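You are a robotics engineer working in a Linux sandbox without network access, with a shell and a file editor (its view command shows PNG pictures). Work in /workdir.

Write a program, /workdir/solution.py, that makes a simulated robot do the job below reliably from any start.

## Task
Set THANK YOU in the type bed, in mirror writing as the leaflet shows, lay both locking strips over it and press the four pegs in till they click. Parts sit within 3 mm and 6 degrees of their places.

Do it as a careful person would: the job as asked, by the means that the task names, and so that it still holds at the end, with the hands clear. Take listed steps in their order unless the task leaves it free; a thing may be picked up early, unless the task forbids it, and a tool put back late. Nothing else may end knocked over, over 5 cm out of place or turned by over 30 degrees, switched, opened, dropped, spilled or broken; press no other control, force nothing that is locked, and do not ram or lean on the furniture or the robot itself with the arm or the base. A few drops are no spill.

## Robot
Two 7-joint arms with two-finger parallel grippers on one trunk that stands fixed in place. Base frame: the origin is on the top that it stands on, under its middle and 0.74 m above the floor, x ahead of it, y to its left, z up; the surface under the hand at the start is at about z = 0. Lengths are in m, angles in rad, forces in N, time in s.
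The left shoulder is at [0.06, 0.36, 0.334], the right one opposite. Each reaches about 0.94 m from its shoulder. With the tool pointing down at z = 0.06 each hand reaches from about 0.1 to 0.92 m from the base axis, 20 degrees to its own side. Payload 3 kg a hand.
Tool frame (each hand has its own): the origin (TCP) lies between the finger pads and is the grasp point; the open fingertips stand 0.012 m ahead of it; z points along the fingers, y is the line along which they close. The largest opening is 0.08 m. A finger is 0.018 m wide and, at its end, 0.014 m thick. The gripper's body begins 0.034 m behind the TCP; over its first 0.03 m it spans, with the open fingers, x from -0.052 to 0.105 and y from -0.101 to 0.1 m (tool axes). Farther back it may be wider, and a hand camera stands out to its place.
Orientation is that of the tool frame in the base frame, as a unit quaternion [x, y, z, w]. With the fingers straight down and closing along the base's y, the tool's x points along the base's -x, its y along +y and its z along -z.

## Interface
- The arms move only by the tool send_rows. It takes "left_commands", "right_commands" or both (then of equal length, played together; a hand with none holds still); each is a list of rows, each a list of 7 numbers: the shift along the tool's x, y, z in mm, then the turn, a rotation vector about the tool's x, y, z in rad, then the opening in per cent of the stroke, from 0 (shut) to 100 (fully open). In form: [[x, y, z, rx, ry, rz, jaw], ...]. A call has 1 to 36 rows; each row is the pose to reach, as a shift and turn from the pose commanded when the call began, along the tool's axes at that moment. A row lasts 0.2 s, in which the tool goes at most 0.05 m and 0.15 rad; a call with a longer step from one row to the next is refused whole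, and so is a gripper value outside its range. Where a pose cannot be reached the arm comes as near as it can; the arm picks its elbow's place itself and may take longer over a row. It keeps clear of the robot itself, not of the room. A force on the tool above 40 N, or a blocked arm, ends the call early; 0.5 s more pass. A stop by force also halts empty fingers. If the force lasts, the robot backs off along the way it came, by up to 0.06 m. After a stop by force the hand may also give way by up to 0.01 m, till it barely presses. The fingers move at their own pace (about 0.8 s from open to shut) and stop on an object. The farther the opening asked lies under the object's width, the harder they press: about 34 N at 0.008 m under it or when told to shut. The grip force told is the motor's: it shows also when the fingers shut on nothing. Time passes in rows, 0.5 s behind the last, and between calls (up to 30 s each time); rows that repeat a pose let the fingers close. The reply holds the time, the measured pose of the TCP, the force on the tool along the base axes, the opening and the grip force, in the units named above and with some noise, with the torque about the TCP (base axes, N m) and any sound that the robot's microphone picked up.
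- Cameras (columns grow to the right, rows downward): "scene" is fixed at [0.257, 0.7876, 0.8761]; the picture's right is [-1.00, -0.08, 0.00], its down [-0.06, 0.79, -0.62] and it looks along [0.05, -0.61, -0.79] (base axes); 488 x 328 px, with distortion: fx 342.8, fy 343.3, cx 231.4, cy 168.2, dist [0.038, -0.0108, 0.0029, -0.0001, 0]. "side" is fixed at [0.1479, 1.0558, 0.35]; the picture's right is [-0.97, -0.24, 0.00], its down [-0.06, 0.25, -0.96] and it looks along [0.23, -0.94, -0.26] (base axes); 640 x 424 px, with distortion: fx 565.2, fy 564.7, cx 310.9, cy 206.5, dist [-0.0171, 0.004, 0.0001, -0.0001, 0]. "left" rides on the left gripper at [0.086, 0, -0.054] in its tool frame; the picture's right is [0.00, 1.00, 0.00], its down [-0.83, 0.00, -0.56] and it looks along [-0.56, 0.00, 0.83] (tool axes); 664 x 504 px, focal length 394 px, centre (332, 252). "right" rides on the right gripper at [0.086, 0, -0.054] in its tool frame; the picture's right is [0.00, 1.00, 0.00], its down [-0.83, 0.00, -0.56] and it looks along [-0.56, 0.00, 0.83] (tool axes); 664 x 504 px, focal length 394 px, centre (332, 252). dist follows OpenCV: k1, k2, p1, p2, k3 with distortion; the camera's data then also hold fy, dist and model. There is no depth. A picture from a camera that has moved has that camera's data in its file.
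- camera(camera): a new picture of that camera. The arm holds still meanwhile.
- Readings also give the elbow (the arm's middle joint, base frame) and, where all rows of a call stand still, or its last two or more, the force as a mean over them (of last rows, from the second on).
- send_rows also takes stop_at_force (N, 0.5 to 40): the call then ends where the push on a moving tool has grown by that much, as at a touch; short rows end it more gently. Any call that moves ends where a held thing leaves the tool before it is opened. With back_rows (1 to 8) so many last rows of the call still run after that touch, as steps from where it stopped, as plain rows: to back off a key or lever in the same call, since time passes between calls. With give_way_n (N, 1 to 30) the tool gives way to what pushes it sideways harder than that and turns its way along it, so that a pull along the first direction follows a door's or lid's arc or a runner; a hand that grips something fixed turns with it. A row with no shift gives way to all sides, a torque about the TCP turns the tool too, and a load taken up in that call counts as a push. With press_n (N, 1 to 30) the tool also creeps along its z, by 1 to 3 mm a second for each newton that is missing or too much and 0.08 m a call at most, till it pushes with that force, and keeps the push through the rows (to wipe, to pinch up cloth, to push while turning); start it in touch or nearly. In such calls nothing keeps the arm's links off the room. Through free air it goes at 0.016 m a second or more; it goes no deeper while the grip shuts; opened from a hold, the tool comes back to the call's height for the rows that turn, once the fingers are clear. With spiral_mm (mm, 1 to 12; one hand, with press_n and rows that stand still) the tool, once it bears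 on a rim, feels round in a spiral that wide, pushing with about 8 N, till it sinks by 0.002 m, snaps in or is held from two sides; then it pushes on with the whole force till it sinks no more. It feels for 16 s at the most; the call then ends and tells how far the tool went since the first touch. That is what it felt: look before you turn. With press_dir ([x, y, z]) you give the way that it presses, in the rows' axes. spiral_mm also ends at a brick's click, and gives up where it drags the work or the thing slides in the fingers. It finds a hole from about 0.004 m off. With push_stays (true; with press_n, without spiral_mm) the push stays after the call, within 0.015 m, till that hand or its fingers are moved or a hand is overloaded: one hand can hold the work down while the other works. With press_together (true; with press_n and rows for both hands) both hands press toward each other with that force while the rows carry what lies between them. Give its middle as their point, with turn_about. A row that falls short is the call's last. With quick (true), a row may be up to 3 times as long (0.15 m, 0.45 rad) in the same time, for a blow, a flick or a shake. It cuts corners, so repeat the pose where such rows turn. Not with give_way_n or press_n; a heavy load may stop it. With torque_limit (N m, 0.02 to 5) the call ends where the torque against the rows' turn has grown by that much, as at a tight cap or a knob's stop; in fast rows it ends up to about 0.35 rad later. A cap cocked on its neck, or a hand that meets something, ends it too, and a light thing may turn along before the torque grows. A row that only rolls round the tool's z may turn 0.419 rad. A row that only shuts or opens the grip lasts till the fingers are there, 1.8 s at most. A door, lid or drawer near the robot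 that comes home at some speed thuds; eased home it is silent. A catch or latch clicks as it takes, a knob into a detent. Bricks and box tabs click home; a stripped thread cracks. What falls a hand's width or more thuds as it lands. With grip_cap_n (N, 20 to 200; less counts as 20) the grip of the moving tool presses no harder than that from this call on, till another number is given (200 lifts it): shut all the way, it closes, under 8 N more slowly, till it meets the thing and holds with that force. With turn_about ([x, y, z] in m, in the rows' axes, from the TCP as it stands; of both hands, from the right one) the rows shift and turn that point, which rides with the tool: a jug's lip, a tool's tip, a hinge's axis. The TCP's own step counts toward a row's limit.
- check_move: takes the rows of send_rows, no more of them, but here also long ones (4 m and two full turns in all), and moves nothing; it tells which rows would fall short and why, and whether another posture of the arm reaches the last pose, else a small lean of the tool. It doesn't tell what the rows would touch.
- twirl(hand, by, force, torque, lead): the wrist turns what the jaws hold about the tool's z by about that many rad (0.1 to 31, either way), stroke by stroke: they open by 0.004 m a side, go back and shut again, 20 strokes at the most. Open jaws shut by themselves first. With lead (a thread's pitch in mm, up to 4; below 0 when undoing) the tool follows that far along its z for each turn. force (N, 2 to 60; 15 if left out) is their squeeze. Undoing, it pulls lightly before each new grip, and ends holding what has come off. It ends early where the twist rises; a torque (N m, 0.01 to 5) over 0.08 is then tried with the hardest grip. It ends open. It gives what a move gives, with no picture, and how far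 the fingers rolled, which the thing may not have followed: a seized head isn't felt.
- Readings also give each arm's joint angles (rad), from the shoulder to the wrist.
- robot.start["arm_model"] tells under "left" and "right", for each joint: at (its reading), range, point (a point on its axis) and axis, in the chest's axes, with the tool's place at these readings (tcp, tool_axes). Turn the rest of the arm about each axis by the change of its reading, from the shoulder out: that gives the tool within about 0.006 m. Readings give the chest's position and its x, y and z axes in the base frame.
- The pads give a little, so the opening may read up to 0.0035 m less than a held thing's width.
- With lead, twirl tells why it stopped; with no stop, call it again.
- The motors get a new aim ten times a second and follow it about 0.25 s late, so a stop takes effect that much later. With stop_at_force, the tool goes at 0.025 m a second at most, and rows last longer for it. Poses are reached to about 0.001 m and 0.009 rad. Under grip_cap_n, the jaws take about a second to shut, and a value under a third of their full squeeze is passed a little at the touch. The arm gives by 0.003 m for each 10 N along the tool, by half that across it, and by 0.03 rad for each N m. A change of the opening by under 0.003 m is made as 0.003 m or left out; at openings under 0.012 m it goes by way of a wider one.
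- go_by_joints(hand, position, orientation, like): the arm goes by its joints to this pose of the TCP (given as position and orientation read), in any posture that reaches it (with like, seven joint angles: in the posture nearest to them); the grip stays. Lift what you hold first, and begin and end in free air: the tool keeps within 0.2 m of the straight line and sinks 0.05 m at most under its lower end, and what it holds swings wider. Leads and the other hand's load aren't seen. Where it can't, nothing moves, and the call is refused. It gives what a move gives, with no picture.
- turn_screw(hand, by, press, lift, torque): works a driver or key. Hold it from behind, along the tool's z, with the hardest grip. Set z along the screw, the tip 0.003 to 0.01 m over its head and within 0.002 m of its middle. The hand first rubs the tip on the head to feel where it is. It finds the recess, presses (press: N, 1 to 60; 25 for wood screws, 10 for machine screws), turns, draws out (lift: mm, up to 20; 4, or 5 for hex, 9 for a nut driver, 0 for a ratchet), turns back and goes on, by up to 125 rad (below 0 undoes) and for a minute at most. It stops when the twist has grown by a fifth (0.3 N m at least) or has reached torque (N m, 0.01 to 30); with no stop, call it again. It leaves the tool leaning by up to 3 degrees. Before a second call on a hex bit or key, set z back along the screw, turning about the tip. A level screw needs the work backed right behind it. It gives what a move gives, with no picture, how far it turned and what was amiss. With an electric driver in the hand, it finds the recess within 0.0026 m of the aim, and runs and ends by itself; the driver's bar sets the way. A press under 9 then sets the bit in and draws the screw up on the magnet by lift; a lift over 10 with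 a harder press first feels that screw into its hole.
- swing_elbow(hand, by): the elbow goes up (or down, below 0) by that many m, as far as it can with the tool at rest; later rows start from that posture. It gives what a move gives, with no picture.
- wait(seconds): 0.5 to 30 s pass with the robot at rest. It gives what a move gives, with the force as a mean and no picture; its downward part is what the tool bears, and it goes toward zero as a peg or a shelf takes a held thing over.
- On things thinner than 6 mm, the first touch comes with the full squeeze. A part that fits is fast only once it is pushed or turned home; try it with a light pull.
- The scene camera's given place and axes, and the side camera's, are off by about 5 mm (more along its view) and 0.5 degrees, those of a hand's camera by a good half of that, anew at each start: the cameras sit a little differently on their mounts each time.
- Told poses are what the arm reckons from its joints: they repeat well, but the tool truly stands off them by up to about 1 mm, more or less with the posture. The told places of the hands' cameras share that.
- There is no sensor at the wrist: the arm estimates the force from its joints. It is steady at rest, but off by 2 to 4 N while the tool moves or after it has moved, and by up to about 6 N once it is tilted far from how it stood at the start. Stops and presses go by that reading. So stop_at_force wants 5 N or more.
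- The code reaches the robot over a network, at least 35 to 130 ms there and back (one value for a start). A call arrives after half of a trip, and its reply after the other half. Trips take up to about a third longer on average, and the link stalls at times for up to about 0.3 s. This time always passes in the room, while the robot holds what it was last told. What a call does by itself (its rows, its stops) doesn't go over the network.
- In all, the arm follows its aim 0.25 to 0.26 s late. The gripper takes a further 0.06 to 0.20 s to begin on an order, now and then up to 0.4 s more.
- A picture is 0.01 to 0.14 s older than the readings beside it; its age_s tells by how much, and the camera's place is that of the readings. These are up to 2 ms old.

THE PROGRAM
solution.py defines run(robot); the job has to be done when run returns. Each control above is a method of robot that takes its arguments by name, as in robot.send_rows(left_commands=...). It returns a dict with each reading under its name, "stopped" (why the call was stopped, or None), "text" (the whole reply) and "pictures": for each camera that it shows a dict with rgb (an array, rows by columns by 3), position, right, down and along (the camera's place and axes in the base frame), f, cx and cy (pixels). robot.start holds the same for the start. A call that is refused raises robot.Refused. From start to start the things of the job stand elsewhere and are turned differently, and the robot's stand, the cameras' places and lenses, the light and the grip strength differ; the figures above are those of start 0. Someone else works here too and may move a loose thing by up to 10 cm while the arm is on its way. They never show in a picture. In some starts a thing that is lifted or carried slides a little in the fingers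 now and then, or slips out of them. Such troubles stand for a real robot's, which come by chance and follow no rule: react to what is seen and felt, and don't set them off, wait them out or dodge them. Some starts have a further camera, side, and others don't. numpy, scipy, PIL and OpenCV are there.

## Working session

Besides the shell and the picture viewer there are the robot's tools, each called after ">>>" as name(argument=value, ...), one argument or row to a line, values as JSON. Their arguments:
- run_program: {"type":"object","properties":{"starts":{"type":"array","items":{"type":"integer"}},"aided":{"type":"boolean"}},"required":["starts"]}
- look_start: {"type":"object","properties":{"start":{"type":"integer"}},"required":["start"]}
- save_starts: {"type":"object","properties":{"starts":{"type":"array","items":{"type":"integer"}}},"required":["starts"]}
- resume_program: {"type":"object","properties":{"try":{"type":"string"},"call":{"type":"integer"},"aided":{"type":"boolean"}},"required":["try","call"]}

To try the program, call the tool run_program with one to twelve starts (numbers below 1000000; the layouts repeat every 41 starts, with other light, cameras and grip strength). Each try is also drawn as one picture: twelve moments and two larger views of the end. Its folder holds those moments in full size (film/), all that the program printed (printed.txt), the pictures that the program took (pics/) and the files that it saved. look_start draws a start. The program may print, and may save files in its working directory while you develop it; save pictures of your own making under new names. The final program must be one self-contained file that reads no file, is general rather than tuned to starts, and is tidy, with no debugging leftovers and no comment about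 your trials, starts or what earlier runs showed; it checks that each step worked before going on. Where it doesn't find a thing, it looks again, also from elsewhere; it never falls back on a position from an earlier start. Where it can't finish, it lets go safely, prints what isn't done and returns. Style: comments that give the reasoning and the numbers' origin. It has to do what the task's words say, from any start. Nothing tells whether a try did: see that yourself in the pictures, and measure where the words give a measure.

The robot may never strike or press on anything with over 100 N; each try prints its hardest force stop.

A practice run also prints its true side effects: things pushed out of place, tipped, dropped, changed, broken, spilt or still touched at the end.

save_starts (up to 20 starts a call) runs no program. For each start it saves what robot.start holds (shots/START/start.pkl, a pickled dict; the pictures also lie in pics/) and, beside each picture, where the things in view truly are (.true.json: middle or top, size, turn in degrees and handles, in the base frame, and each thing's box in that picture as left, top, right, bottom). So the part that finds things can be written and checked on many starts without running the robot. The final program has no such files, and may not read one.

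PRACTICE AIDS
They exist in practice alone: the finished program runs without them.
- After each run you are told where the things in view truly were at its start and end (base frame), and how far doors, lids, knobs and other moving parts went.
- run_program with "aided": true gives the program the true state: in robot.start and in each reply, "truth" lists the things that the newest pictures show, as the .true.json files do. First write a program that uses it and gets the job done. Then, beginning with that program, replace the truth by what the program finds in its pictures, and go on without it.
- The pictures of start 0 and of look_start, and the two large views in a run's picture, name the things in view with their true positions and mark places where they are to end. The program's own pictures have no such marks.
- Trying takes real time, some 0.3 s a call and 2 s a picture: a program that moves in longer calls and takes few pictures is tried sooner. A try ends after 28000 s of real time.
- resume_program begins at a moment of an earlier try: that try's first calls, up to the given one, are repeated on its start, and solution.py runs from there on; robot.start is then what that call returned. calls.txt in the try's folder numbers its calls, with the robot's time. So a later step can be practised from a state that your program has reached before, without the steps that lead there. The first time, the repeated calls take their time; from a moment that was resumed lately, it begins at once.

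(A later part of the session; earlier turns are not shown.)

```bash
cd /workdir; ls; ls src dev; wc -l src/*; ls runs 2>/dev/null | tail -20
```

```text
dev
joints.txt
log.txt
pics
runs
shots
solution.py
src
start0
summ.py
dev:
ba.py
ba2.py
base0.py
beds.pkl
beds.py
build.py
cal7.npy
elb.py
feas.py
lg.sh
lib.py
m1.py
m2.py
mock.py
mont.py
plot.py
pr.py
pr2.py
resume.py
src_v020
src_v024
sum.py
t1.py
t2.py
t3.py
t4.py
t5.py
t6.py
t7.py
t8.py
t9.py
t_search.py
t_search2.py
tail_collect.py
tail_drop.py
tail_log.py
tail_probe.py
tail_save.py
tail_x.py
truth.py
util.py

src:
p1_geometry.py
p2_arm.py
p3_vision.py
p4_plan.py
p5_job.py
   382 src/p1_geometry.py
   415 src/p2_arm.py
   681 src/p3_vision.py
   225 src/p4_plan.py
   500 src/p5_job.py
  2203 total
015_start0
015_start1
016_start1
017_start3
018_start3
019_start3
020_start0
020_start1
020_start19
020_start38
021_start0
022_start19
023_start0
024_start22
024_start24
024_start29
024_start7
025_start7
026_start10
026_start39
```

```bash
cd /workdir; cat src/p1_geometry* src/p2_arm*
```

```text
"""Set THANK YOU in the type bed, lay both locking strips over it and peg them down.

Outline:
  1. The hand cameras look over the table and find the bed, the leaflet and the parts.
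     Each camera's mount is then calibrated on the bed's pockets.
  2. The blocks, the strips and the pegs go in, in the leaflet's order. Every part is
     measured just before it is gripped, again in the fingers together with its place, and
     once more after it is let go.
  3. A part that no arm can take straight to its place is first put down in a free spot.
  4. The pegs lie on their sides: one hand holds the shank and the other takes the head.

Lengths are in m unless multiplied by MM. Sizes of the parts, the hand and the stand were
measured in calibrated hand-camera pictures, to about 0.2 mm for the parts and 3 mm for the rest.
"""
import itertools
from collections import namedtuple
from contextlib import suppress
from functools import cache, cached_property

import cv2
import numpy as np
from scipy.ndimage import gaussian_filter1d
from scipy.optimize import least_squares
from scipy.sparse.csgraph import dijkstra
from scipy.spatial.distance import cdist
from scipy.spatial.transform import Rotation

MM = 1e-3
DEG = np.pi / 180
SIDES = ("left", "right")


class Setback(Exception):
    """A step did not work out. The job looks at the table again and tries anew."""


class Refusal(Setback):
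    """The robot did not take a command."""


class Unreachable(Setback):
    """No hand can take a part where it lies."""


class Lost(Setback):
    """A part is not where it should be; it was last known to be at `place`."""

    def __init__(self, part, place, reason):
        super().__init__(f"{part} {reason}")
        self.part, self.place = part, place


# ---------------------------------------------------------------- poses (4 x 4 matrices)

def shift(x=0.0, y=0.0, z=0.0):
    pose = np.eye(4)
    pose[:3, 3] = x, y, z
    return pose


def turn(axis, angle):
    i, j = {"x": (1, 2), "y": (2, 0), "z": (0, 1)}[axis]
    pose = np.eye(4)
    pose[i, i] = pose[j, j] = np.cos(angle)
    pose[j, i], pose[i, j] = np.sin(angle), -np.sin(angle)
    return pose


def from_twist(twist):
    """Pose from a shift and a rotation vector."""
    pose = shift(*twist[:3])
    pose[:3, :3] = cv2.Rodrigues(np.array(twist[3:6], float))[0]
    return pose


def to_twist(pose):
    return np.r_[pose[:3, 3], Rotation.from_matrix(pose[:3, :3]).as_rotvec()]


def inverse(pose):
    result = np.eye(4)
    result[:3, :3] = pose[:3, :3].T
    result[:3, 3] = -pose[:3, :3].T @ pose[:3, 3]
    return result


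def apply(pose, points):
    return np.asarray(points, float) @ pose[:3, :3].T + pose[:3, 3]


def apart(a, b):
    """Distance and angle between two poses."""
    twist = to_twist(inverse(a) @ b)
    return np.linalg.norm(twist[:3]), np.linalg.norm(twist[3:])


def wrap(angle):
    return (angle + np.pi) % (2 * np.pi) - np.pi


def flat(x, y, yaw=0.0, z=0.0):
    return shift(x, y, z) @ turn("z", yaw)


def heading(pose):
    return np.arctan2(pose[1, 0], pose[0, 0])


def tool_pose(position, yaw=0.0, pitch=0.0):
    """Fingers down. At yaw 0 the camera is on the robot's side; a positive pitch raises it."""
    return shift(*position) @ turn("z", yaw) @ turn("y", pitch) @ np.diag([-1.0, 1.0, -1.0, 1.0])


def lean(tool):
    """The angle by which the fingers are off straight down."""
    return np.arccos(np.clip(-tool[2, 2], -1, 1))


def between(a, b, step=0.03, turn_step=0.12):
    """Poses along the straight way from a (left out) to b."""
    twist = to_twist(inverse(a) @ b)
    count = max(np.linalg.norm(twist[:3]) / step, np.linalg.norm(twist[3:]) / turn_step, 1)
    count = int(np.ceil(count))
    return [a @ from_twist(twist * k / count) for k in range(1, count + 1)]


# ---------------------------------------------------------------- the things of the job
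# Bed frame: origin on the table under its middle, x along the rows to the reader's right,
# y toward the long row. Blocks and strips: origin in the middle of the underside, a block's
# y is its letter's "up". Pegs: origin under the head, z toward the head's top.

BED_SIZE = (220 * MM, 124 * MM)
BED_TOP = 22 * MM
POCKET_SIZE = (25 * MM, 29 * MM)
POCKET_DEPTH = 10 * MM
PITCH = 30 * MM
ROW_Y = {"long": 29 * MM, "short": -29 * MM}
SOCKET_TOP = BED_TOP + 4 * MM
SOCKET_RADII = (4.6 * MM, 9.85 * MM)
# The leaflet's view from above, left to right: both words run backwards.
ROW_TEXT = {"long": "KNAHT", "short": "UOY"}
HOLE_X = {"long": 90 * MM, "short": 60 * MM}

FOOT = (24 * MM, 28 * MM, 14 * MM)
BODY = (20 * MM, 24 * MM, 35 * MM)
BLOCK_TOP = 38 * MM
LETTER_TOP = BED_TOP - POCKET_DEPTH + BLOCK_TOP
STRIP_LENGTH = {"long": 204 * MM, "short": 144 * MM}
STRIP_WIDTH, STRIP_THICK = 38 * MM, 8 * MM
WINDOW = (21.5 * MM, 25.5 * MM)
HEAD_RADIUS, SHANK_RADIUS, PEG_HALF = 9 * MM, 4 * MM, 12 * MM
RACK_SIZE = (170 * MM, 30 * MM, 20 * MM)
LEAFLET_WIDTH, LEAFLET_HEIGHT, LEAFLET_LEAN = 0.42, 0.265, 28 * DEG


def pocket_places(row):
    count = len(ROW_TEXT[row])
    return [((k - (count - 1) / 2) * PITCH, ROW_Y[row]) for k in range(count)]


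LETTER_PLACE = {letter: shift(x, y, BED_TOP - POCKET_DEPTH) for row in ROW_TEXT
                for letter, (x, y) in zip(ROW_TEXT[row], pocket_places(row))}
STRIP_PLACE = {row: shift(0, y, SOCKET_TOP) for row, y in ROW_Y.items()}
PEG_PLACES = [STRIP_PLACE[row] @ shift(end * HOLE_X[row], 0, STRIP_THICK)
              for row in ROW_Y for end in (-1, 1)]

# A solid is a box with the given half sizes, grown all round by `pad`.
Solid = namedtuple("Solid", "pose half pad")


def solid(pose, size, low=0.0, pad=0.0):
    """A box that stands on the frame's plane z = low and ends at z = size[2]."""
    half = np.array([size[0], size[1], size[2] - low]) / 2
    return Solid(pose @ shift(z=low + half[2]), half, pad)


TABLE_TOP = solid(np.eye(4), (4.0, 4.0, 0.0), -1.0)


def slab(size, heights, x=0.0, y=0.0):
    """The corners of a box."""
    return np.array([(x + i * size[0] / 2, y + j * size[1] / 2, z)
                     for i in (-1, 1) for j in (-1, 1) for z in heights])


def disc(radius, heights, x=0.0, y=0.0, corners=32):
    """Points on the rims of a cylinder."""
    return np.array([(x + radius * np.cos(a), y + radius * np.sin(a), z)
                     for a in np.arange(corners) * 2 * np.pi / corners for z in heights])


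class Part:
    """A loose thing: a letter block (named by its letter), a strip ("long", "short") or a peg."""

    def __init__(self, name, pose, seen_from=np.inf):
        self.name = name
        self.kind = "peg" if name == "peg" else "strip" if name in ROW_Y else "block"
        self.pose = pose
        self.seen_from = seen_from   # the camera's distance when the pose was taken
        self.placed = False
        self.troubles = 0            # how often it could not be taken or set

    def __str__(self):
        return {"peg": "a peg", "strip": f"the {self.name} strip"}.get(self.kind, f"block {self.name}")

    def off(self, pose):
        """How far it is from this pose, seen from above."""
        return np.linalg.norm(self.pose[:2, 3] - pose[:2, 3])

    def on_table(self):
        """Whether it rests on the table in one of the ways that a single picture can tell."""
        upright, height = self.pose[2, 2:]
        if self.kind != "peg":
            return upright > 0.997 and abs(height) < 3 * MM
        if abs(upright) > 0.997:
            return abs(height - PEG_HALF) < 3 * MM
        return abs(upright) < 0.08 and abs(height - HEAD_RADIUS) < 3 * MM

    def solids(self, pose=None, pad=0.0):
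        pose = self.pose if pose is None else pose
        if self.kind == "block":
            return [solid(pose, FOOT, pad=pad), solid(pose, (*BODY[:2], BLOCK_TOP), pad=pad)]
        if self.kind == "strip":
            return [solid(pose, (STRIP_LENGTH[self.name], STRIP_WIDTH, STRIP_THICK), pad=pad)]
        return [solid(pose, (2 * HEAD_RADIUS, 2 * HEAD_RADIUS, PEG_HALF), pad=pad),
                solid(pose, (2 * SHANK_RADIUS, 2 * SHANK_RADIUS, 0), -PEG_HALF, pad)]

    def points(self, step=0.024):
        """Points of the part in its own frame, at most a step apart, to test it against others."""
        if self.kind == "peg":
            corners = max(8, int(2 * np.pi * HEAD_RADIUS / step))
            return np.vstack([disc(HEAD_RADIUS, (0, PEG_HALF), corners=corners),
                              disc(SHANK_RADIUS, (0, -PEG_HALF), corners=corners)])
        points = []
        for box in self.solids(np.eye(4)):
            steps = [np.linspace(-h, h, int(2 * h / step) + 2) for h in box.half]
            points += list(apply(box.pose, list(itertools.product(*steps))))
        return np.array(points)


# ---------------------------------------------------------------- the hand and the stand

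FINGER_TIP = 12 * MM
CAMERA_IN_TOOL = np.array([[0, -0.8263, -0.5633, 0.086], [1, 0, 0, 0],
                           [0, -0.5633, 0.8263, -0.054], [0, 0, 0, 1]])
LOOK_DOWN = np.arctan2(0.5633, 0.8263)  # the pitch at which the camera looks straight down


def grid_spheres(xs, ys, zs, radius):
    return [(x, y, z, radius) for x in xs for y in ys for z in zs]


# Spheres (x, y, z, radius; mm, tool axes) that fill the hand. A finger's y counts from its pad.
FINGER_SPHERES = MM * np.array(
    grid_spheres((-6, 0, 6), (3, 11.5), (9, -2), 3) + grid_spheres((-4, 4), (13,), (-11,), 6)
    + grid_spheres((-4, 4), (19,), (-22,), 8))
HAND_SPHERES = MM * np.array(
    grid_spheres((-11, 11), range(-92, 93, 23), (-44,), 10)          # underside of the body
    + grid_spheres((0,), range(-80, 81, 32), (-66, -100), 23)        # body
    + grid_spheres((-47,), (-14, 0, 14), (-50, -78), 6)              # box on the back
    + [(93, 0, -66, 20), (68, 0, -76, 9), (46, 0, -85, 9)]           # camera and its stalk
    + grid_spheres((0,), (0,), (-135, -175, -215, -255), 48)         # wrist
    + [(45, -45, -135, 28)])                                         # handle on the wrist


def hand_spheres(opening):
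    finger = FINGER_SPHERES + [0, opening / 2, 0, 0]
    return np.vstack([finger, finger * [1, -1, 1, 1], HAND_SPHERES])


def stand_solids(shoulders):
    """The mast at the origin (foot, bracket, slanting pole) and the two arms' pedestals.
    The robot will not let a hand within 0.1 m of a pedestal's axis."""
    pad = 5 * MM
    solids = [Solid(shift(z=0.01), np.array([0.01, 0.01, 0.035]), 0.04 + pad),
              solid(shift(-0.015), (0.17, 0.054, 0.109), 0.087, 2 * MM),
              Solid(shift(z=0.1) @ turn("y", -0.23) @ shift(z=0.4), np.array([0, 0, 0.4]), 0.025)]
    for x, y, z in shoulders:
        solids += [Solid(shift(x, y, z / 2), np.array([0, 0, z / 2]), 0.097 + pad),
                   Solid(shift(x, y, z), np.zeros(3), 0.105 + pad),
                   solid(shift(x - 0.07, y), (0.17, 0.19, 0.02), pad=pad),
                   solid(shift(x - 0.07, y), (0.15, 0.14, 0.09), pad=pad)]
    return solids


def leaflet_solids(leaflet):
    """The leaning board and the wall. The frame lies under the middle of the board's front
    edge, with y toward the wall, which is 0.21 m behind that edge and bears a pin board
    and, from 0.85 m up, a shelf."""
    length = LEAFLET_HEIGHT / np.cos(LEAFLET_LEAN)
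    board = leaflet @ turn("x", -LEAFLET_LEAN) @ shift(y=0.005)
    return [solid(board, (LEAFLET_WIDTH, 0.01, length), pad=7 * MM),
            solid(leaflet @ shift(y=0.13), (LEAFLET_WIDTH, 0.1, 0.14), pad=7 * MM),
            solid(leaflet @ shift(y=0.1), (LEAFLET_WIDTH, 0.2, 0.004), pad=3 * MM),
            solid(leaflet @ shift(y=0.68), (4.0, 1.0, 2.0), -1.0),
            solid(leaflet @ shift(y=0.45), (4.0, 1.0, 2.0), 0.84)]


class Obstacles:
    """Solids and spheres, stacked for quick distance tests."""

    def __init__(self, solids, spheres=None):
        frames = np.array([inverse(s.pose) for s in solids])
        self.axes = frames[:, :3, :3].transpose(0, 2, 1)
        self.offsets = frames[:, None, :3, 3]
        self.halves = np.array([s.half for s in solids])[:, None]
        self.pads = np.array([s.pad for s in solids])[:, None]
        self.spheres = spheres

    def distances(self, points):
        """From each point to the nearest obstacle; negative inside one."""
        beyond = np.abs(points @ self.axes + self.offsets) - self.halves
        outside = np.sqrt((np.maximum(beyond, 0) ** 2).sum(2)) + np.minimum(beyond.max(2), 0)
        nearest = (outside - self.pads).min(0)
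        if self.spheres is None:
            return nearest
        return np.minimum(nearest, (cdist(points, self.spheres[:, :3]) - self.spheres[:, 3]).min(1))

    def gap(self, spheres):
        return (self.distances(spheres[:, :3]) - spheres[:, 3]).min()

    def let_see(self, eye, points):
        """Which of the points have a free line of sight. The obstacles are drawn 7 mm too large."""
        lines = np.linspace(np.atleast_2d(points), eye, 60)[2:]
        return (self.distances(lines.reshape(-1, 3)).reshape(len(lines), -1) > -7 * MM).all(0)


def sphere_gap(a, b):
    return (cdist(a[:, :3], b[:, :3]) - a[:, 3:] - b[:, 3]).min()


def moved_spheres(pose, spheres):
    return np.c_[apply(pose, spheres[:, :3]), spheres[:, 3]]


def as_spheres(points, radius=0.0):
    return np.c_[points, np.full(len(points), radius)]


class Table:
    """What is known of the work place."""

    def __init__(self, stand):
        self.stand = stand
        self.bed = self.leaflet = self.rack = None
        self.parts = []

    def part_at(self, name, place):
        """The part that has been set at this place of the bed, if any."""
        return next((part for part in self.parts if part.placed and part.name == name
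                     and apart(part.pose, self.bed @ place)[0] < 0.01), None)

    def known(self, name, pose):
        """The listed part that a sighting is of, if any. Pegs differ by their places alone."""
        return next((part for part in self.parts
                     if part.name == name and (name != "peg" or part.off(pose) < 0.017)), None)

    def tall_solids(self):
        return self.stand + ([] if self.leaflet is None else leaflet_solids(self.leaflet))

    def spots(self, middle, half_size):
        """Points of the open table top before the robot, 4 cm apart, in a box with the bed's axes."""
        xs, ys = (np.linspace(-half, half, round(half / 0.02) + 1) for half in half_size)
        frame = flat(*middle[:2], heading(self.bed))
        spots = apply(frame, list(itertools.product(xs, ys, [0])))
        free = Obstacles(self.tall_solids()).distances(spots + [0, 0, 0.01]) > 0
        return spots[free & (spots[:, 0] > -0.02)]

    def solids(self, without=()):
        solids = self.tall_solids()
        if self.bed is not None:
            solids.append(solid(self.bed, (*BED_SIZE, BED_TOP)))
            solids += [solid(self.bed @ shift(*place[:2, 3]), (0.02, 0.02, SOCKET_TOP))
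                       for place in PEG_PLACES]
            # Ink tins and a carton are kept along the wall, on both sides of the leaflet.
< truncated lines 376-493 >
    def spheres(self, joints, hand):
        """Spheres round the shoulder and upper arm (5), the elbow and forearm (8), and the hand."""
        pose, points, axes = self.forward(joints)
        shoulder, upper, elbow, wrist = points[1], points[2], points[3], points[5]
        centres = [shoulder + s * axes[1] for s in (-0.07, 0.07)]
        centres += [shoulder + s * (upper - shoulder) for s in (0.25, 0.5, 0.75)]
        centres += [elbow + s * axes[3] for s in (-0.06, 0.06)]
        centres += [wrist - s * self.sense * axes[4] for s in (0.1, 0.2, 0.3)]
        centres += [wrist + s * axes[5] for s in (-0.03, 0.03, 0.075)]
        return np.vstack([as_spheres(centres, 0.06), moved_spheres(pose, hand)])

    def gap(self, obstacles, joints, hand=None):
        """Clearance of the arm, and the hand if one is given, from the obstacles, and of the hand
        from its own upper arm."""
        spheres = self.spheres(joints, HAND_SPHERES if hand is None else hand)
        return min(obstacles.gap(spheres[4:13] if hand is None else spheres[4:]),
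                   sphere_gap(spheres[13:], spheres[:5]))


ARM_GAP = 0.04       # kept between the two arms; the robot itself stops them at about 0.02 m


class Arm:
    """Plans and commands the moves of one arm, and keeps track of what it holds.

    Rows swing the elbow sideways bit by bit, and the robot does not keep it off the room. So rows
    are used only for short straight moves, and all longer ways go by joints.
    """

    def __init__(self, job, side):
        self.job, self.side = job, side
        start = job.robot.start
        chest = shift(*start["chest position"])
        chest[:3, :3] = np.array(start["chest axes"]).T
        self.model = Kinematics(start["arm_model"][side], chest)
        self.outward = 1 if side == "left" else -1   # the sign of y on its own side
        self.opening = self.width                    # as last asked for
        self.mount = np.eye(4)   # the camera's true place, seen from its told place
        self.bed = None          # the bed's pose as this arm reckons it
        self.held = None         # the part in the fingers
        self.grasp = None        # how it was taken
        self.in_hand = None      # and its pose in the tool frame
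        self.failed = []         # tool poses that did not work in the present step
        self.trail = []          # the postures that it has come by

    def read(self, name):
        return np.array(self.job.reply[f"{self.side}_{name}"], float)

    @property
    def other(self):
        return next(arm for arm in self.job.arms if arm is not self)

    @property
    def pose(self):
        pose = shift(*self.read("position"))
        pose[:3, :3] = Rotation.from_quat(self.read("orientation")).as_matrix()
        return pose

    @property
    def joints(self):
        return self.read("joint angles")

    @property
    def width(self):
        return float(self.read("grip_width"))

    def has_failed(self, tool):
        return any(np.linalg.norm(tool[:3, 3] - pose[:3, 3]) < 0.01 and apart(tool, pose)[1] < 0.1
                   for pose in self.failed)

    def strain(self, tool):
        """Lower for the poses that the arm takes with ease."""
        bearing, radius, twist = self.model.polar(tool)
        return 3 * lean(tool) + 0.1 * abs(twist) + 0.1 * abs(bearing) + abs(radius - 0.45)

    # -- commands

    def rows(self, poses):
        """Rows count from the measured pose, so each call makes up for the lag of the last."""
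        origin, jaw = inverse(self.pose), float(np.clip(self.opening / 0.08 * 100, 0, 100))
        twists = [to_twist(origin @ pose) for pose in poses]
        return {f"{self.side}_commands": [[*(twist[:3] / MM).tolist(), *twist[3:].tolist(), jaw]
                                          for twist in twists]}

    def allows(self, poses):
        """Ask the robot whether it would get through these poses."""
        try:
            answer = self.job.robot.check_move(**self.rows(poses))
        except self.job.robot.Refused:
            return False
        return f"{self.side} hand would fall short" not in answer

    def command(self, control, **arguments):
        """Make a move and see that the load is still there. Returns why it stopped early, or None."""
        stopped = self.job.call(control, **arguments)["stopped"]
        if self.held and not self.holds(self.grasp):
            part, self.held, place = self.held, None, self.pose[:3, 3]
            if place[2] < 0.09:   # it may have come to rest close by
                self.move(shift(z=0.04) @ self.pose)
            raise Lost(part, place, f"slipped out of the {self.side} hand")
        return stopped

    def send(self, poses, **options):
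        """Run through these poses, one a row. Returns why the arm stopped early, or None."""
        # 20 rows turn less than half a turn, so their rotation vectors do not flip.
        for first in range(0, len(poses), 20):
            batch = poses[first:first + 20]
            lead_in = between(self.pose, batch[0], 0.045, 0.145)[:-1]
            if len(lead_in) > 1:
                return "it fell short"
            if stopped := self.command("send_rows", **self.rows(lead_in + batch), **options):
                return stopped
        return None

    def move(self, goal, step=0.03, **options):
        """Straight to the goal, and one row more to settle."""
        return self.send(between(self.pose, goal, step) + [goal], **options)

    def settle(self, goal):
        """Friction in the joints leaves up to 1 mm; nudging halves that."""
        for _ in range(3):
            distance, angle = apart(self.pose, goal)
            if distance < 0.35 * MM and angle < 0.006:
                break
            self.move(goal)

    def swing(self, joints):
        """Move all joints evenly to this posture."""
        # The robot wants the tool within 0.2 m of a straight line; legs of 1.2 rad keep it so.
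        legs = int(abs(joints - self.joints)[:6].max() / 1.2) + 1
        self.trail.append(self.joints)
        for end in np.linspace(self.joints, joints, legs + 1)[1:]:
            poses = [self.model.forward(each)[0] for each in self.model.line(self.joints, end)[1:]]
            goal = poses[-1]
            try:
                stopped = self.command(
                    "go_by_joints", hand=self.side, position=goal[:3, 3].tolist(), like=end.tolist(),
                    orientation=Rotation.from_matrix(goal[:3, :3]).as_quat().tolist())
            except Refusal:   # in tight places only rows will do
                stopped = self.send(poses) if self.allows(poses[:20]) else "the robot refused"
            distance, angle = apart(self.pose, goal)
            if stopped or distance > 0.01 or angle > 0.05:
                raise Setback(f"the {self.side} hand did not get there: {stopped or 'it fell short'}")

    def set_jaw(self, opening):
        self.opening = opening
        self.send([self.pose] * 2)

    def holds(self, grasp):
        """The pads give, so the opening reads up to 3.5 mm under the part's width.
        In a skew grasp the part may turn to a narrower side."""
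        least = 3 * MM if grasp.hold == "skew" else grasp.width - 4 * MM
        return least < self.width < grasp.width + 3 * MM

    def grip(self, part, grasp, in_hand):
        """Shut the jaws; returns whether they stopped at the part's width."""
        opening = self.opening
        self.set_jaw(0.0)
        if not self.holds(grasp):
            self.set_jaw(opening)
            return False
        # The pads have turned the part square to them and pushed it to the middle.
        x, _, z, _, swivel, _ = to_twist(in_hand @ grasp.tool)
        self.in_hand = shift(x, 0, z) @ turn("y", swivel) @ inverse(grasp.tool)
        self.held, self.grasp = part, grasp
        return True

    def release(self, opening=None):
        """Open the jaws. A force on the tool halts them; then the hand eases off and tries again."""
        self.held, opening = None, opening or self.grasp.opening
        for _ in range(3):
            self.set_jaw(opening)
            if self.width > opening - 3.5 * MM:
                break
            self.move(shift(z=MM) @ self.pose)

    def look(self):
        picture = self.job.robot.camera(camera=self.side)["pictures"][self.side]
        return View(picture, self)

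    # -- clearance

    def fingers(self):
        """The fingers as convex pieces in the base frame."""
        pad = slab((18 * MM, 15 * MM), (-5 * MM, FINGER_TIP), 0, 7 * MM)
        stem = np.vstack([slab((19 * MM, 13 * MM), [-3 * MM], 0, 9 * MM),
                          slab((24 * MM, 20 * MM), [-36 * MM], 0, 19 * MM)])
        return [apply(self.pose, (piece + [0, self.width / 2, 0]) * [1, sign, 1])
                for piece in (pad, stem) for sign in (-1, 1)]

    def hand(self):
        """Spheres of the hand and its load, in the tool frame."""
        spheres = hand_spheres(self.width)
        if self.held is None:
            return spheres
        return np.vstack([spheres, as_spheres(apply(self.in_hand, self.held.points()))])

    def spheres(self):
        """The whole arm as it stands."""
        return self.model.spheres(self.joints, self.hand())

    def travel_obstacles(self, spheres=None):
        # Unseen or moved parts are allowed for by a slab over the whole table, a block high.
        slab = TABLE_TOP._replace(pad=BLOCK_TOP)
        return Obstacles(self.job.table.solids(without=[self.held, self.other.held]) + [slab],
                         spheres)

    def posture(self, obstacles, goal, then=None, swung=False):
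        """Joints for the goal, from which rows can go on to `then`, with the arm 3 mm clear at
        both; None if there are none. The hand itself is the caller's concern."""
        for joints in self.model.postures(goal, swung):
            ends = [joints] if then is None else [joints, self.model.trace(joints, then)]
            if all(end is not None and self.model.gap(obstacles, end) > 3 * MM for end in ends):
                return joints
        return None

    # -- routes

    def route(self, final, obstacles):
        """The postures to pass on a free way to the final one, or None."""
        model, hand = self.model, self.hand()
        plain, scattered = model.waypoints(self.joints, final)
        # Out of a tight corner, the way in may be the only one.
        stops = np.array([self.joints, final, *plain, *self.trail[-10:], *scattered])
        tight = [(model.forward(end)[0][:3, 3], model.gap(obstacles, end, hand)) for end in stops[:2]]

        def surcharge(a, b):
            """A leg needs 12 mm of room and is better with 30 mm. Ends that are tighter than
            that are left and reached at a widening gap."""
            line, extra = model.line(a, b), 0
            for joints in np.roll(line, len(line) // 2, axis=0):
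                place, gap = model.forward(joints)[0][:3, 3], model.gap(obstacles, joints, hand)
                widening = min(room - 1.5 * MM + (0.08 if room > 0 else 0.5) * np.linalg.norm(place - end)
                               for end, room in tight)
                if gap < min(12 * MM, widening):
                    return np.inf
                if gap < min(30 * MM, widening):
                    extra = 2
            return extra

        # A leg costs its time, counted in rad, with 0.6 for starting and stopping. Only the legs
        # of the shortest way are tested, until one way has passed whole; 250 tests take seconds.
        costs, tested = cdist(stops, stops, "chebyshev") + 0.6, set()
        costs[-len(scattered):] += 1
        while len(tested) < 250:
            lengths, onward = dijkstra(costs.T, indices=1, return_predecessors=True)
            if np.isinf(lengths[0]):
                break
            way = [0]
            while way[-1] != 1:
                way.append(onward[way[-1]])
            leg = next((leg for leg in zip(way, way[1:]) if leg not in tested), None)
            if leg is None:
                return stops[way[1:]]
            tested.add(leg)
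            costs[leg] += surcharge(*stops[list(leg)])
        return None

    def travel(self, goal, then=None, keep_free=None, make_room=True):
        """Go to a pose in free air, from which rows are to go on to the pose `then`. The other
        arm first makes room, also round the spheres of keep_free."""
        model, obstacles, hand = self.model, self.travel_obstacles(), self.hand()
        try:
            final = self.posture(obstacles, goal, then, swung=True)
            way = None if final is None else self.route(final, obstacles)
            if way is not None and make_room:
                corners = [self.joints, *way] + ([] if then is None else [model.trace(final, then)])
                swept = np.vstack([model.spheres(joints, hand) for a, b in zip(corners, corners[1:])
                                   for joints in model.line(a, b, 0.08)[1:]]
                                  + ([] if keep_free is None else [keep_free]))
                if sphere_gap(swept, self.other.spheres()) < ARM_GAP:
                    self.other.park(swept)
            if way is None or not self.pass_other(final):
                raise Setback(f"the {self.side} hand has no free way to {goal[:3, 3].round(2)}")
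            if then is not None and not self.allows([goal, then]):
                raise Setback(f"the {self.side} hand may not go to {then[:3, 3].round(2)}")
        except Lost:
            raise
        except Setback:
            self.failed += [goal] if then is None else [goal, then]
            raise

    def pass_other(self, final):
        """Take a way that leads past the other arm; returns whether there was one."""
        way = self.route(final, self.travel_obstacles(self.other.spheres() + [0, 0, 0, 0.01]))
        for joints in [] if way is None else way:
            self.swing(joints)
        return way is not None

    def park(self, keep_free=None):
        """Fold the arm up near its own shoulder, as clear of the given spheres as it can be."""
        present = self.other.spheres()
        keep_free = present if keep_free is None else np.vstack([keep_free, present])
        obstacles, hand, choices = self.travel_obstacles(), self.hand(), []
        for height, bearing in itertools.product((0.42, 0.25), (35, 0, 70, -30, 100, -55, 125)):
            goal = self.model.from_polar(self.outward * bearing * DEG, 0.33, height)
            for joints in self.model.postures(goal):
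                if self.model.gap(obstacles, joints, hand) > 0.025:
                    room = sphere_gap(self.model.spheres(joints, hand), keep_free)
                    choices.append((min(round(room, 2), 2 * ARM_GAP), joints))
        for _, joints in sorted(choices, key=lambda choice: -choice[0])[:4]:
            if abs(joints - self.joints).max() < 0.15 or self.pass_other(joints):
                return
```

```bash
cd /workdir; sed -n 372,382p src/p1_geometry.py; sed -n 1,115p src/p2_arm.py
```

```text
            solids.append(solid(self.bed, (*BED_SIZE, BED_TOP)))
            solids += [solid(self.bed @ shift(*place[:2, 3]), (0.02, 0.02, SOCKET_TOP))
                       for place in PEG_PLACES]
            # Ink tins and a carton are kept along the wall, on both sides of the leaflet.
            solids += [solid(self.bed @ shift(x, 0.45), (0.6, 0.3, 0.08)) for x in (-0.75, 0.75)]
        if self.rack is not None:
            solids.append(solid(self.rack, RACK_SIZE, pad=MM))
        for part in self.parts:
            if part not in without:
                solids += part.solids()
        return solids


# ---------------------------------------------------------------- one arm

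class Kinematics:
    """An arm's joints, from the robot's own arm model."""

    # Kept from the joints' ends, in rad; the elbow is close to its end in all near work.
    MARGIN = np.array([0.1, 0.1, 0.1, 0.03, 0.1, 0.1, 0.08])
    # How far each joint moves the hand or its load at most, in m for each rad.
    LEVERS = np.array([0.7, 0.7, 0.6, 0.55, 0.25, 0.25, 0.25])

    def __init__(self, model, chest):
        self.zero = np.array(model["at"])
        self.low, self.high = np.array(model["range"]).T + [self.MARGIN, -self.MARGIN]
        self.low[3] = 0.75   # with less bend at the elbow the arm is stretched and not exact
        self.points = apply(chest, model["point"])
        self.axes = np.array(model["axis"]) @ chest[:3, :3].T
        self.axes /= np.linalg.norm(self.axes, axis=1, keepdims=True)
        self.cross = np.array([np.cross(np.eye(3), axis) for axis in self.axes])
        self.tool = shift(*model["tcp"])
        self.tool[:3, :3] = Rotation.from_matrix(np.array(model["tool_axes"]).T).as_matrix()
        self.tool = chest @ self.tool
        self.shoulder = self.points[0]
        # The left arm's readings count the other way round the upright axes.
        self.sense = np.sign(self.axes[0, 2])

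    def forward(self, joints):
        """The tool's pose, and a point and the direction of each joint's axis."""
        change = (joints - self.zero)[:, None, None]
        links = np.tile(np.eye(4), (8, 1, 1))
        links[1:, :3, :3] += (np.sin(change) * self.cross
                              + (1 - np.cos(change)) * (self.cross @ self.cross))
        links[1:, :3, 3] = self.points - (links[1:, :3, :3] @ self.points[..., None])[..., 0]
        for k in range(2, 8):
            links[k] = links[k - 1] @ links[k]
        points = (links[:7, :3, :3] @ self.points[..., None])[..., 0] + links[:7, :3, 3]
        axes = (links[:7, :3, :3] @ self.axes[..., None])[..., 0]
        return links[7] @ self.tool, points, axes

    def solve(self, joints, goal, moving=1):
        """Joints for this pose, found from the given ones by least joint motion, or None."""
        last = np.inf
        for _ in range(25):
            pose, points, axes = self.forward(joints)
            error = np.concatenate([goal[:3, 3] - pose[:3, 3],
                                    cv2.Rodrigues(goal[:3, :3] @ pose[:3, :3].T)[0][:, 0]])
            size = np.linalg.norm(error)
            if size < 5e-4:
                return joints
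            if abs(size - last) < 0.01 * size:
                break
            jacobian = np.vstack([np.cross(axes, pose[:3, 3] - points).T, axes.T]) * moving
            step = jacobian.T @ np.linalg.solve(jacobian @ jacobian.T + 1e-4 * np.eye(6), error)
            joints = (joints + step / max(1.0, np.abs(step).max() / 0.5)).clip(self.low, self.high)
            last = size
        return None

    def trace(self, joints, goal):
        """The joints after rows along the straight way to the goal, or None. The robot follows
        rows with the least joint motion too."""
        for pose in between(self.forward(joints)[0], goal, 0.06, 0.3):
            joints = self.solve(joints, pose)
            if joints is None:
                break
        return joints

    def polar(self, pose):
        """Bearing and radius from the shoulder, and the tool's twist against that bearing,
        counted as the last joint has it."""
        x, y = pose[:2, 3] - self.shoulder[:2]
        bearing, middle = np.arctan2(y, x), self.sense * (self.low[6] + self.high[6]) / 2
        yaw = np.arctan2(-pose[1, 0] - pose[0, 1], pose[1, 1] - pose[0, 0])
        return bearing, np.hypot(x, y), wrap(yaw - bearing + middle) - middle

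    def from_polar(self, bearing, radius, height, twist=0.0):
        x, y = self.shoulder[:2] + radius * np.array([np.cos(bearing), np.sin(bearing)])
        return tool_pose((x, y, height), bearing + twist)

    def postures(self, goal, swung=False):
        """Joints for this pose: with the elbow upright, and if asked also swung to the sides."""
        bearing, _, twist = self.polar(goal)
        # A half-bent arm at the goal's bearing and twist is near every working posture.
        bent = np.array([self.sense * bearing, 0, 0, 2.3, 0, 0.84, -self.sense * twist])
        tries = [(bent, (1, 1, 0, 1, 1, 1, 1))]
        if swung:
            tries += [(bent + [elbow, 0.6, -elbow, 0, wrist, 0, -wrist], 1)
                      for elbow in (0.6, -0.6, 1.3, -1.3) for wrist in (0, 1.6, -1.6)]
        solutions = (self.solve(start.clip(self.low, self.high), goal, moving)
                     for start, moving in tries)
        return (joints for joints in solutions if joints is not None)

    def line(self, a, b, step=0.03):
        """Postures from a to b, all joints moving evenly, with the hand at most a step apart."""
        return np.linspace(a, b, int(abs(b - a) @ self.LEVERS / step) + 2)

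    def waypoints(self, a, b):
        """Postures that may lead round something between two postures: above and behind each,
        folded up at its bearing, and random ones. The seed only makes a plan repeatable."""
        found = []
        for joints in (a, b):
            pose = self.forward(joints)[0]
            bearing, _, twist = self.polar(pose)
            found += [self.trace(joints, shift(z=up) @ pose) for up in (0.04, 0.1, 0.2, 0.32)]
            found.append(self.trace(joints, pose @ shift(z=-0.07)))
            for radius, height in ((0.4, 0.18), (0.35, 0.34), (0.5, 0.2), (0.32, 0.55)):
                found += self.postures(self.from_polar(bearing, radius, height, twist))
        random = np.random.default_rng(0)
        scatter = random.normal((0, -0.25, 0, 0, 0, 0.25, 0), (0.4, 0.3, 0.2, 0.3, 0.3, 0.3, 0.5), (30, 7))
        return ([joints for joints in found if joints is not None],
                (np.linspace(a, b, 30) + scatter).clip(self.low, self.high))

    def spheres(self, joints, hand):
        """Spheres round the shoulder and upper arm (5), the elbow and forearm (8), and the hand."""
        pose, points, axes = self.forward(joints)
```

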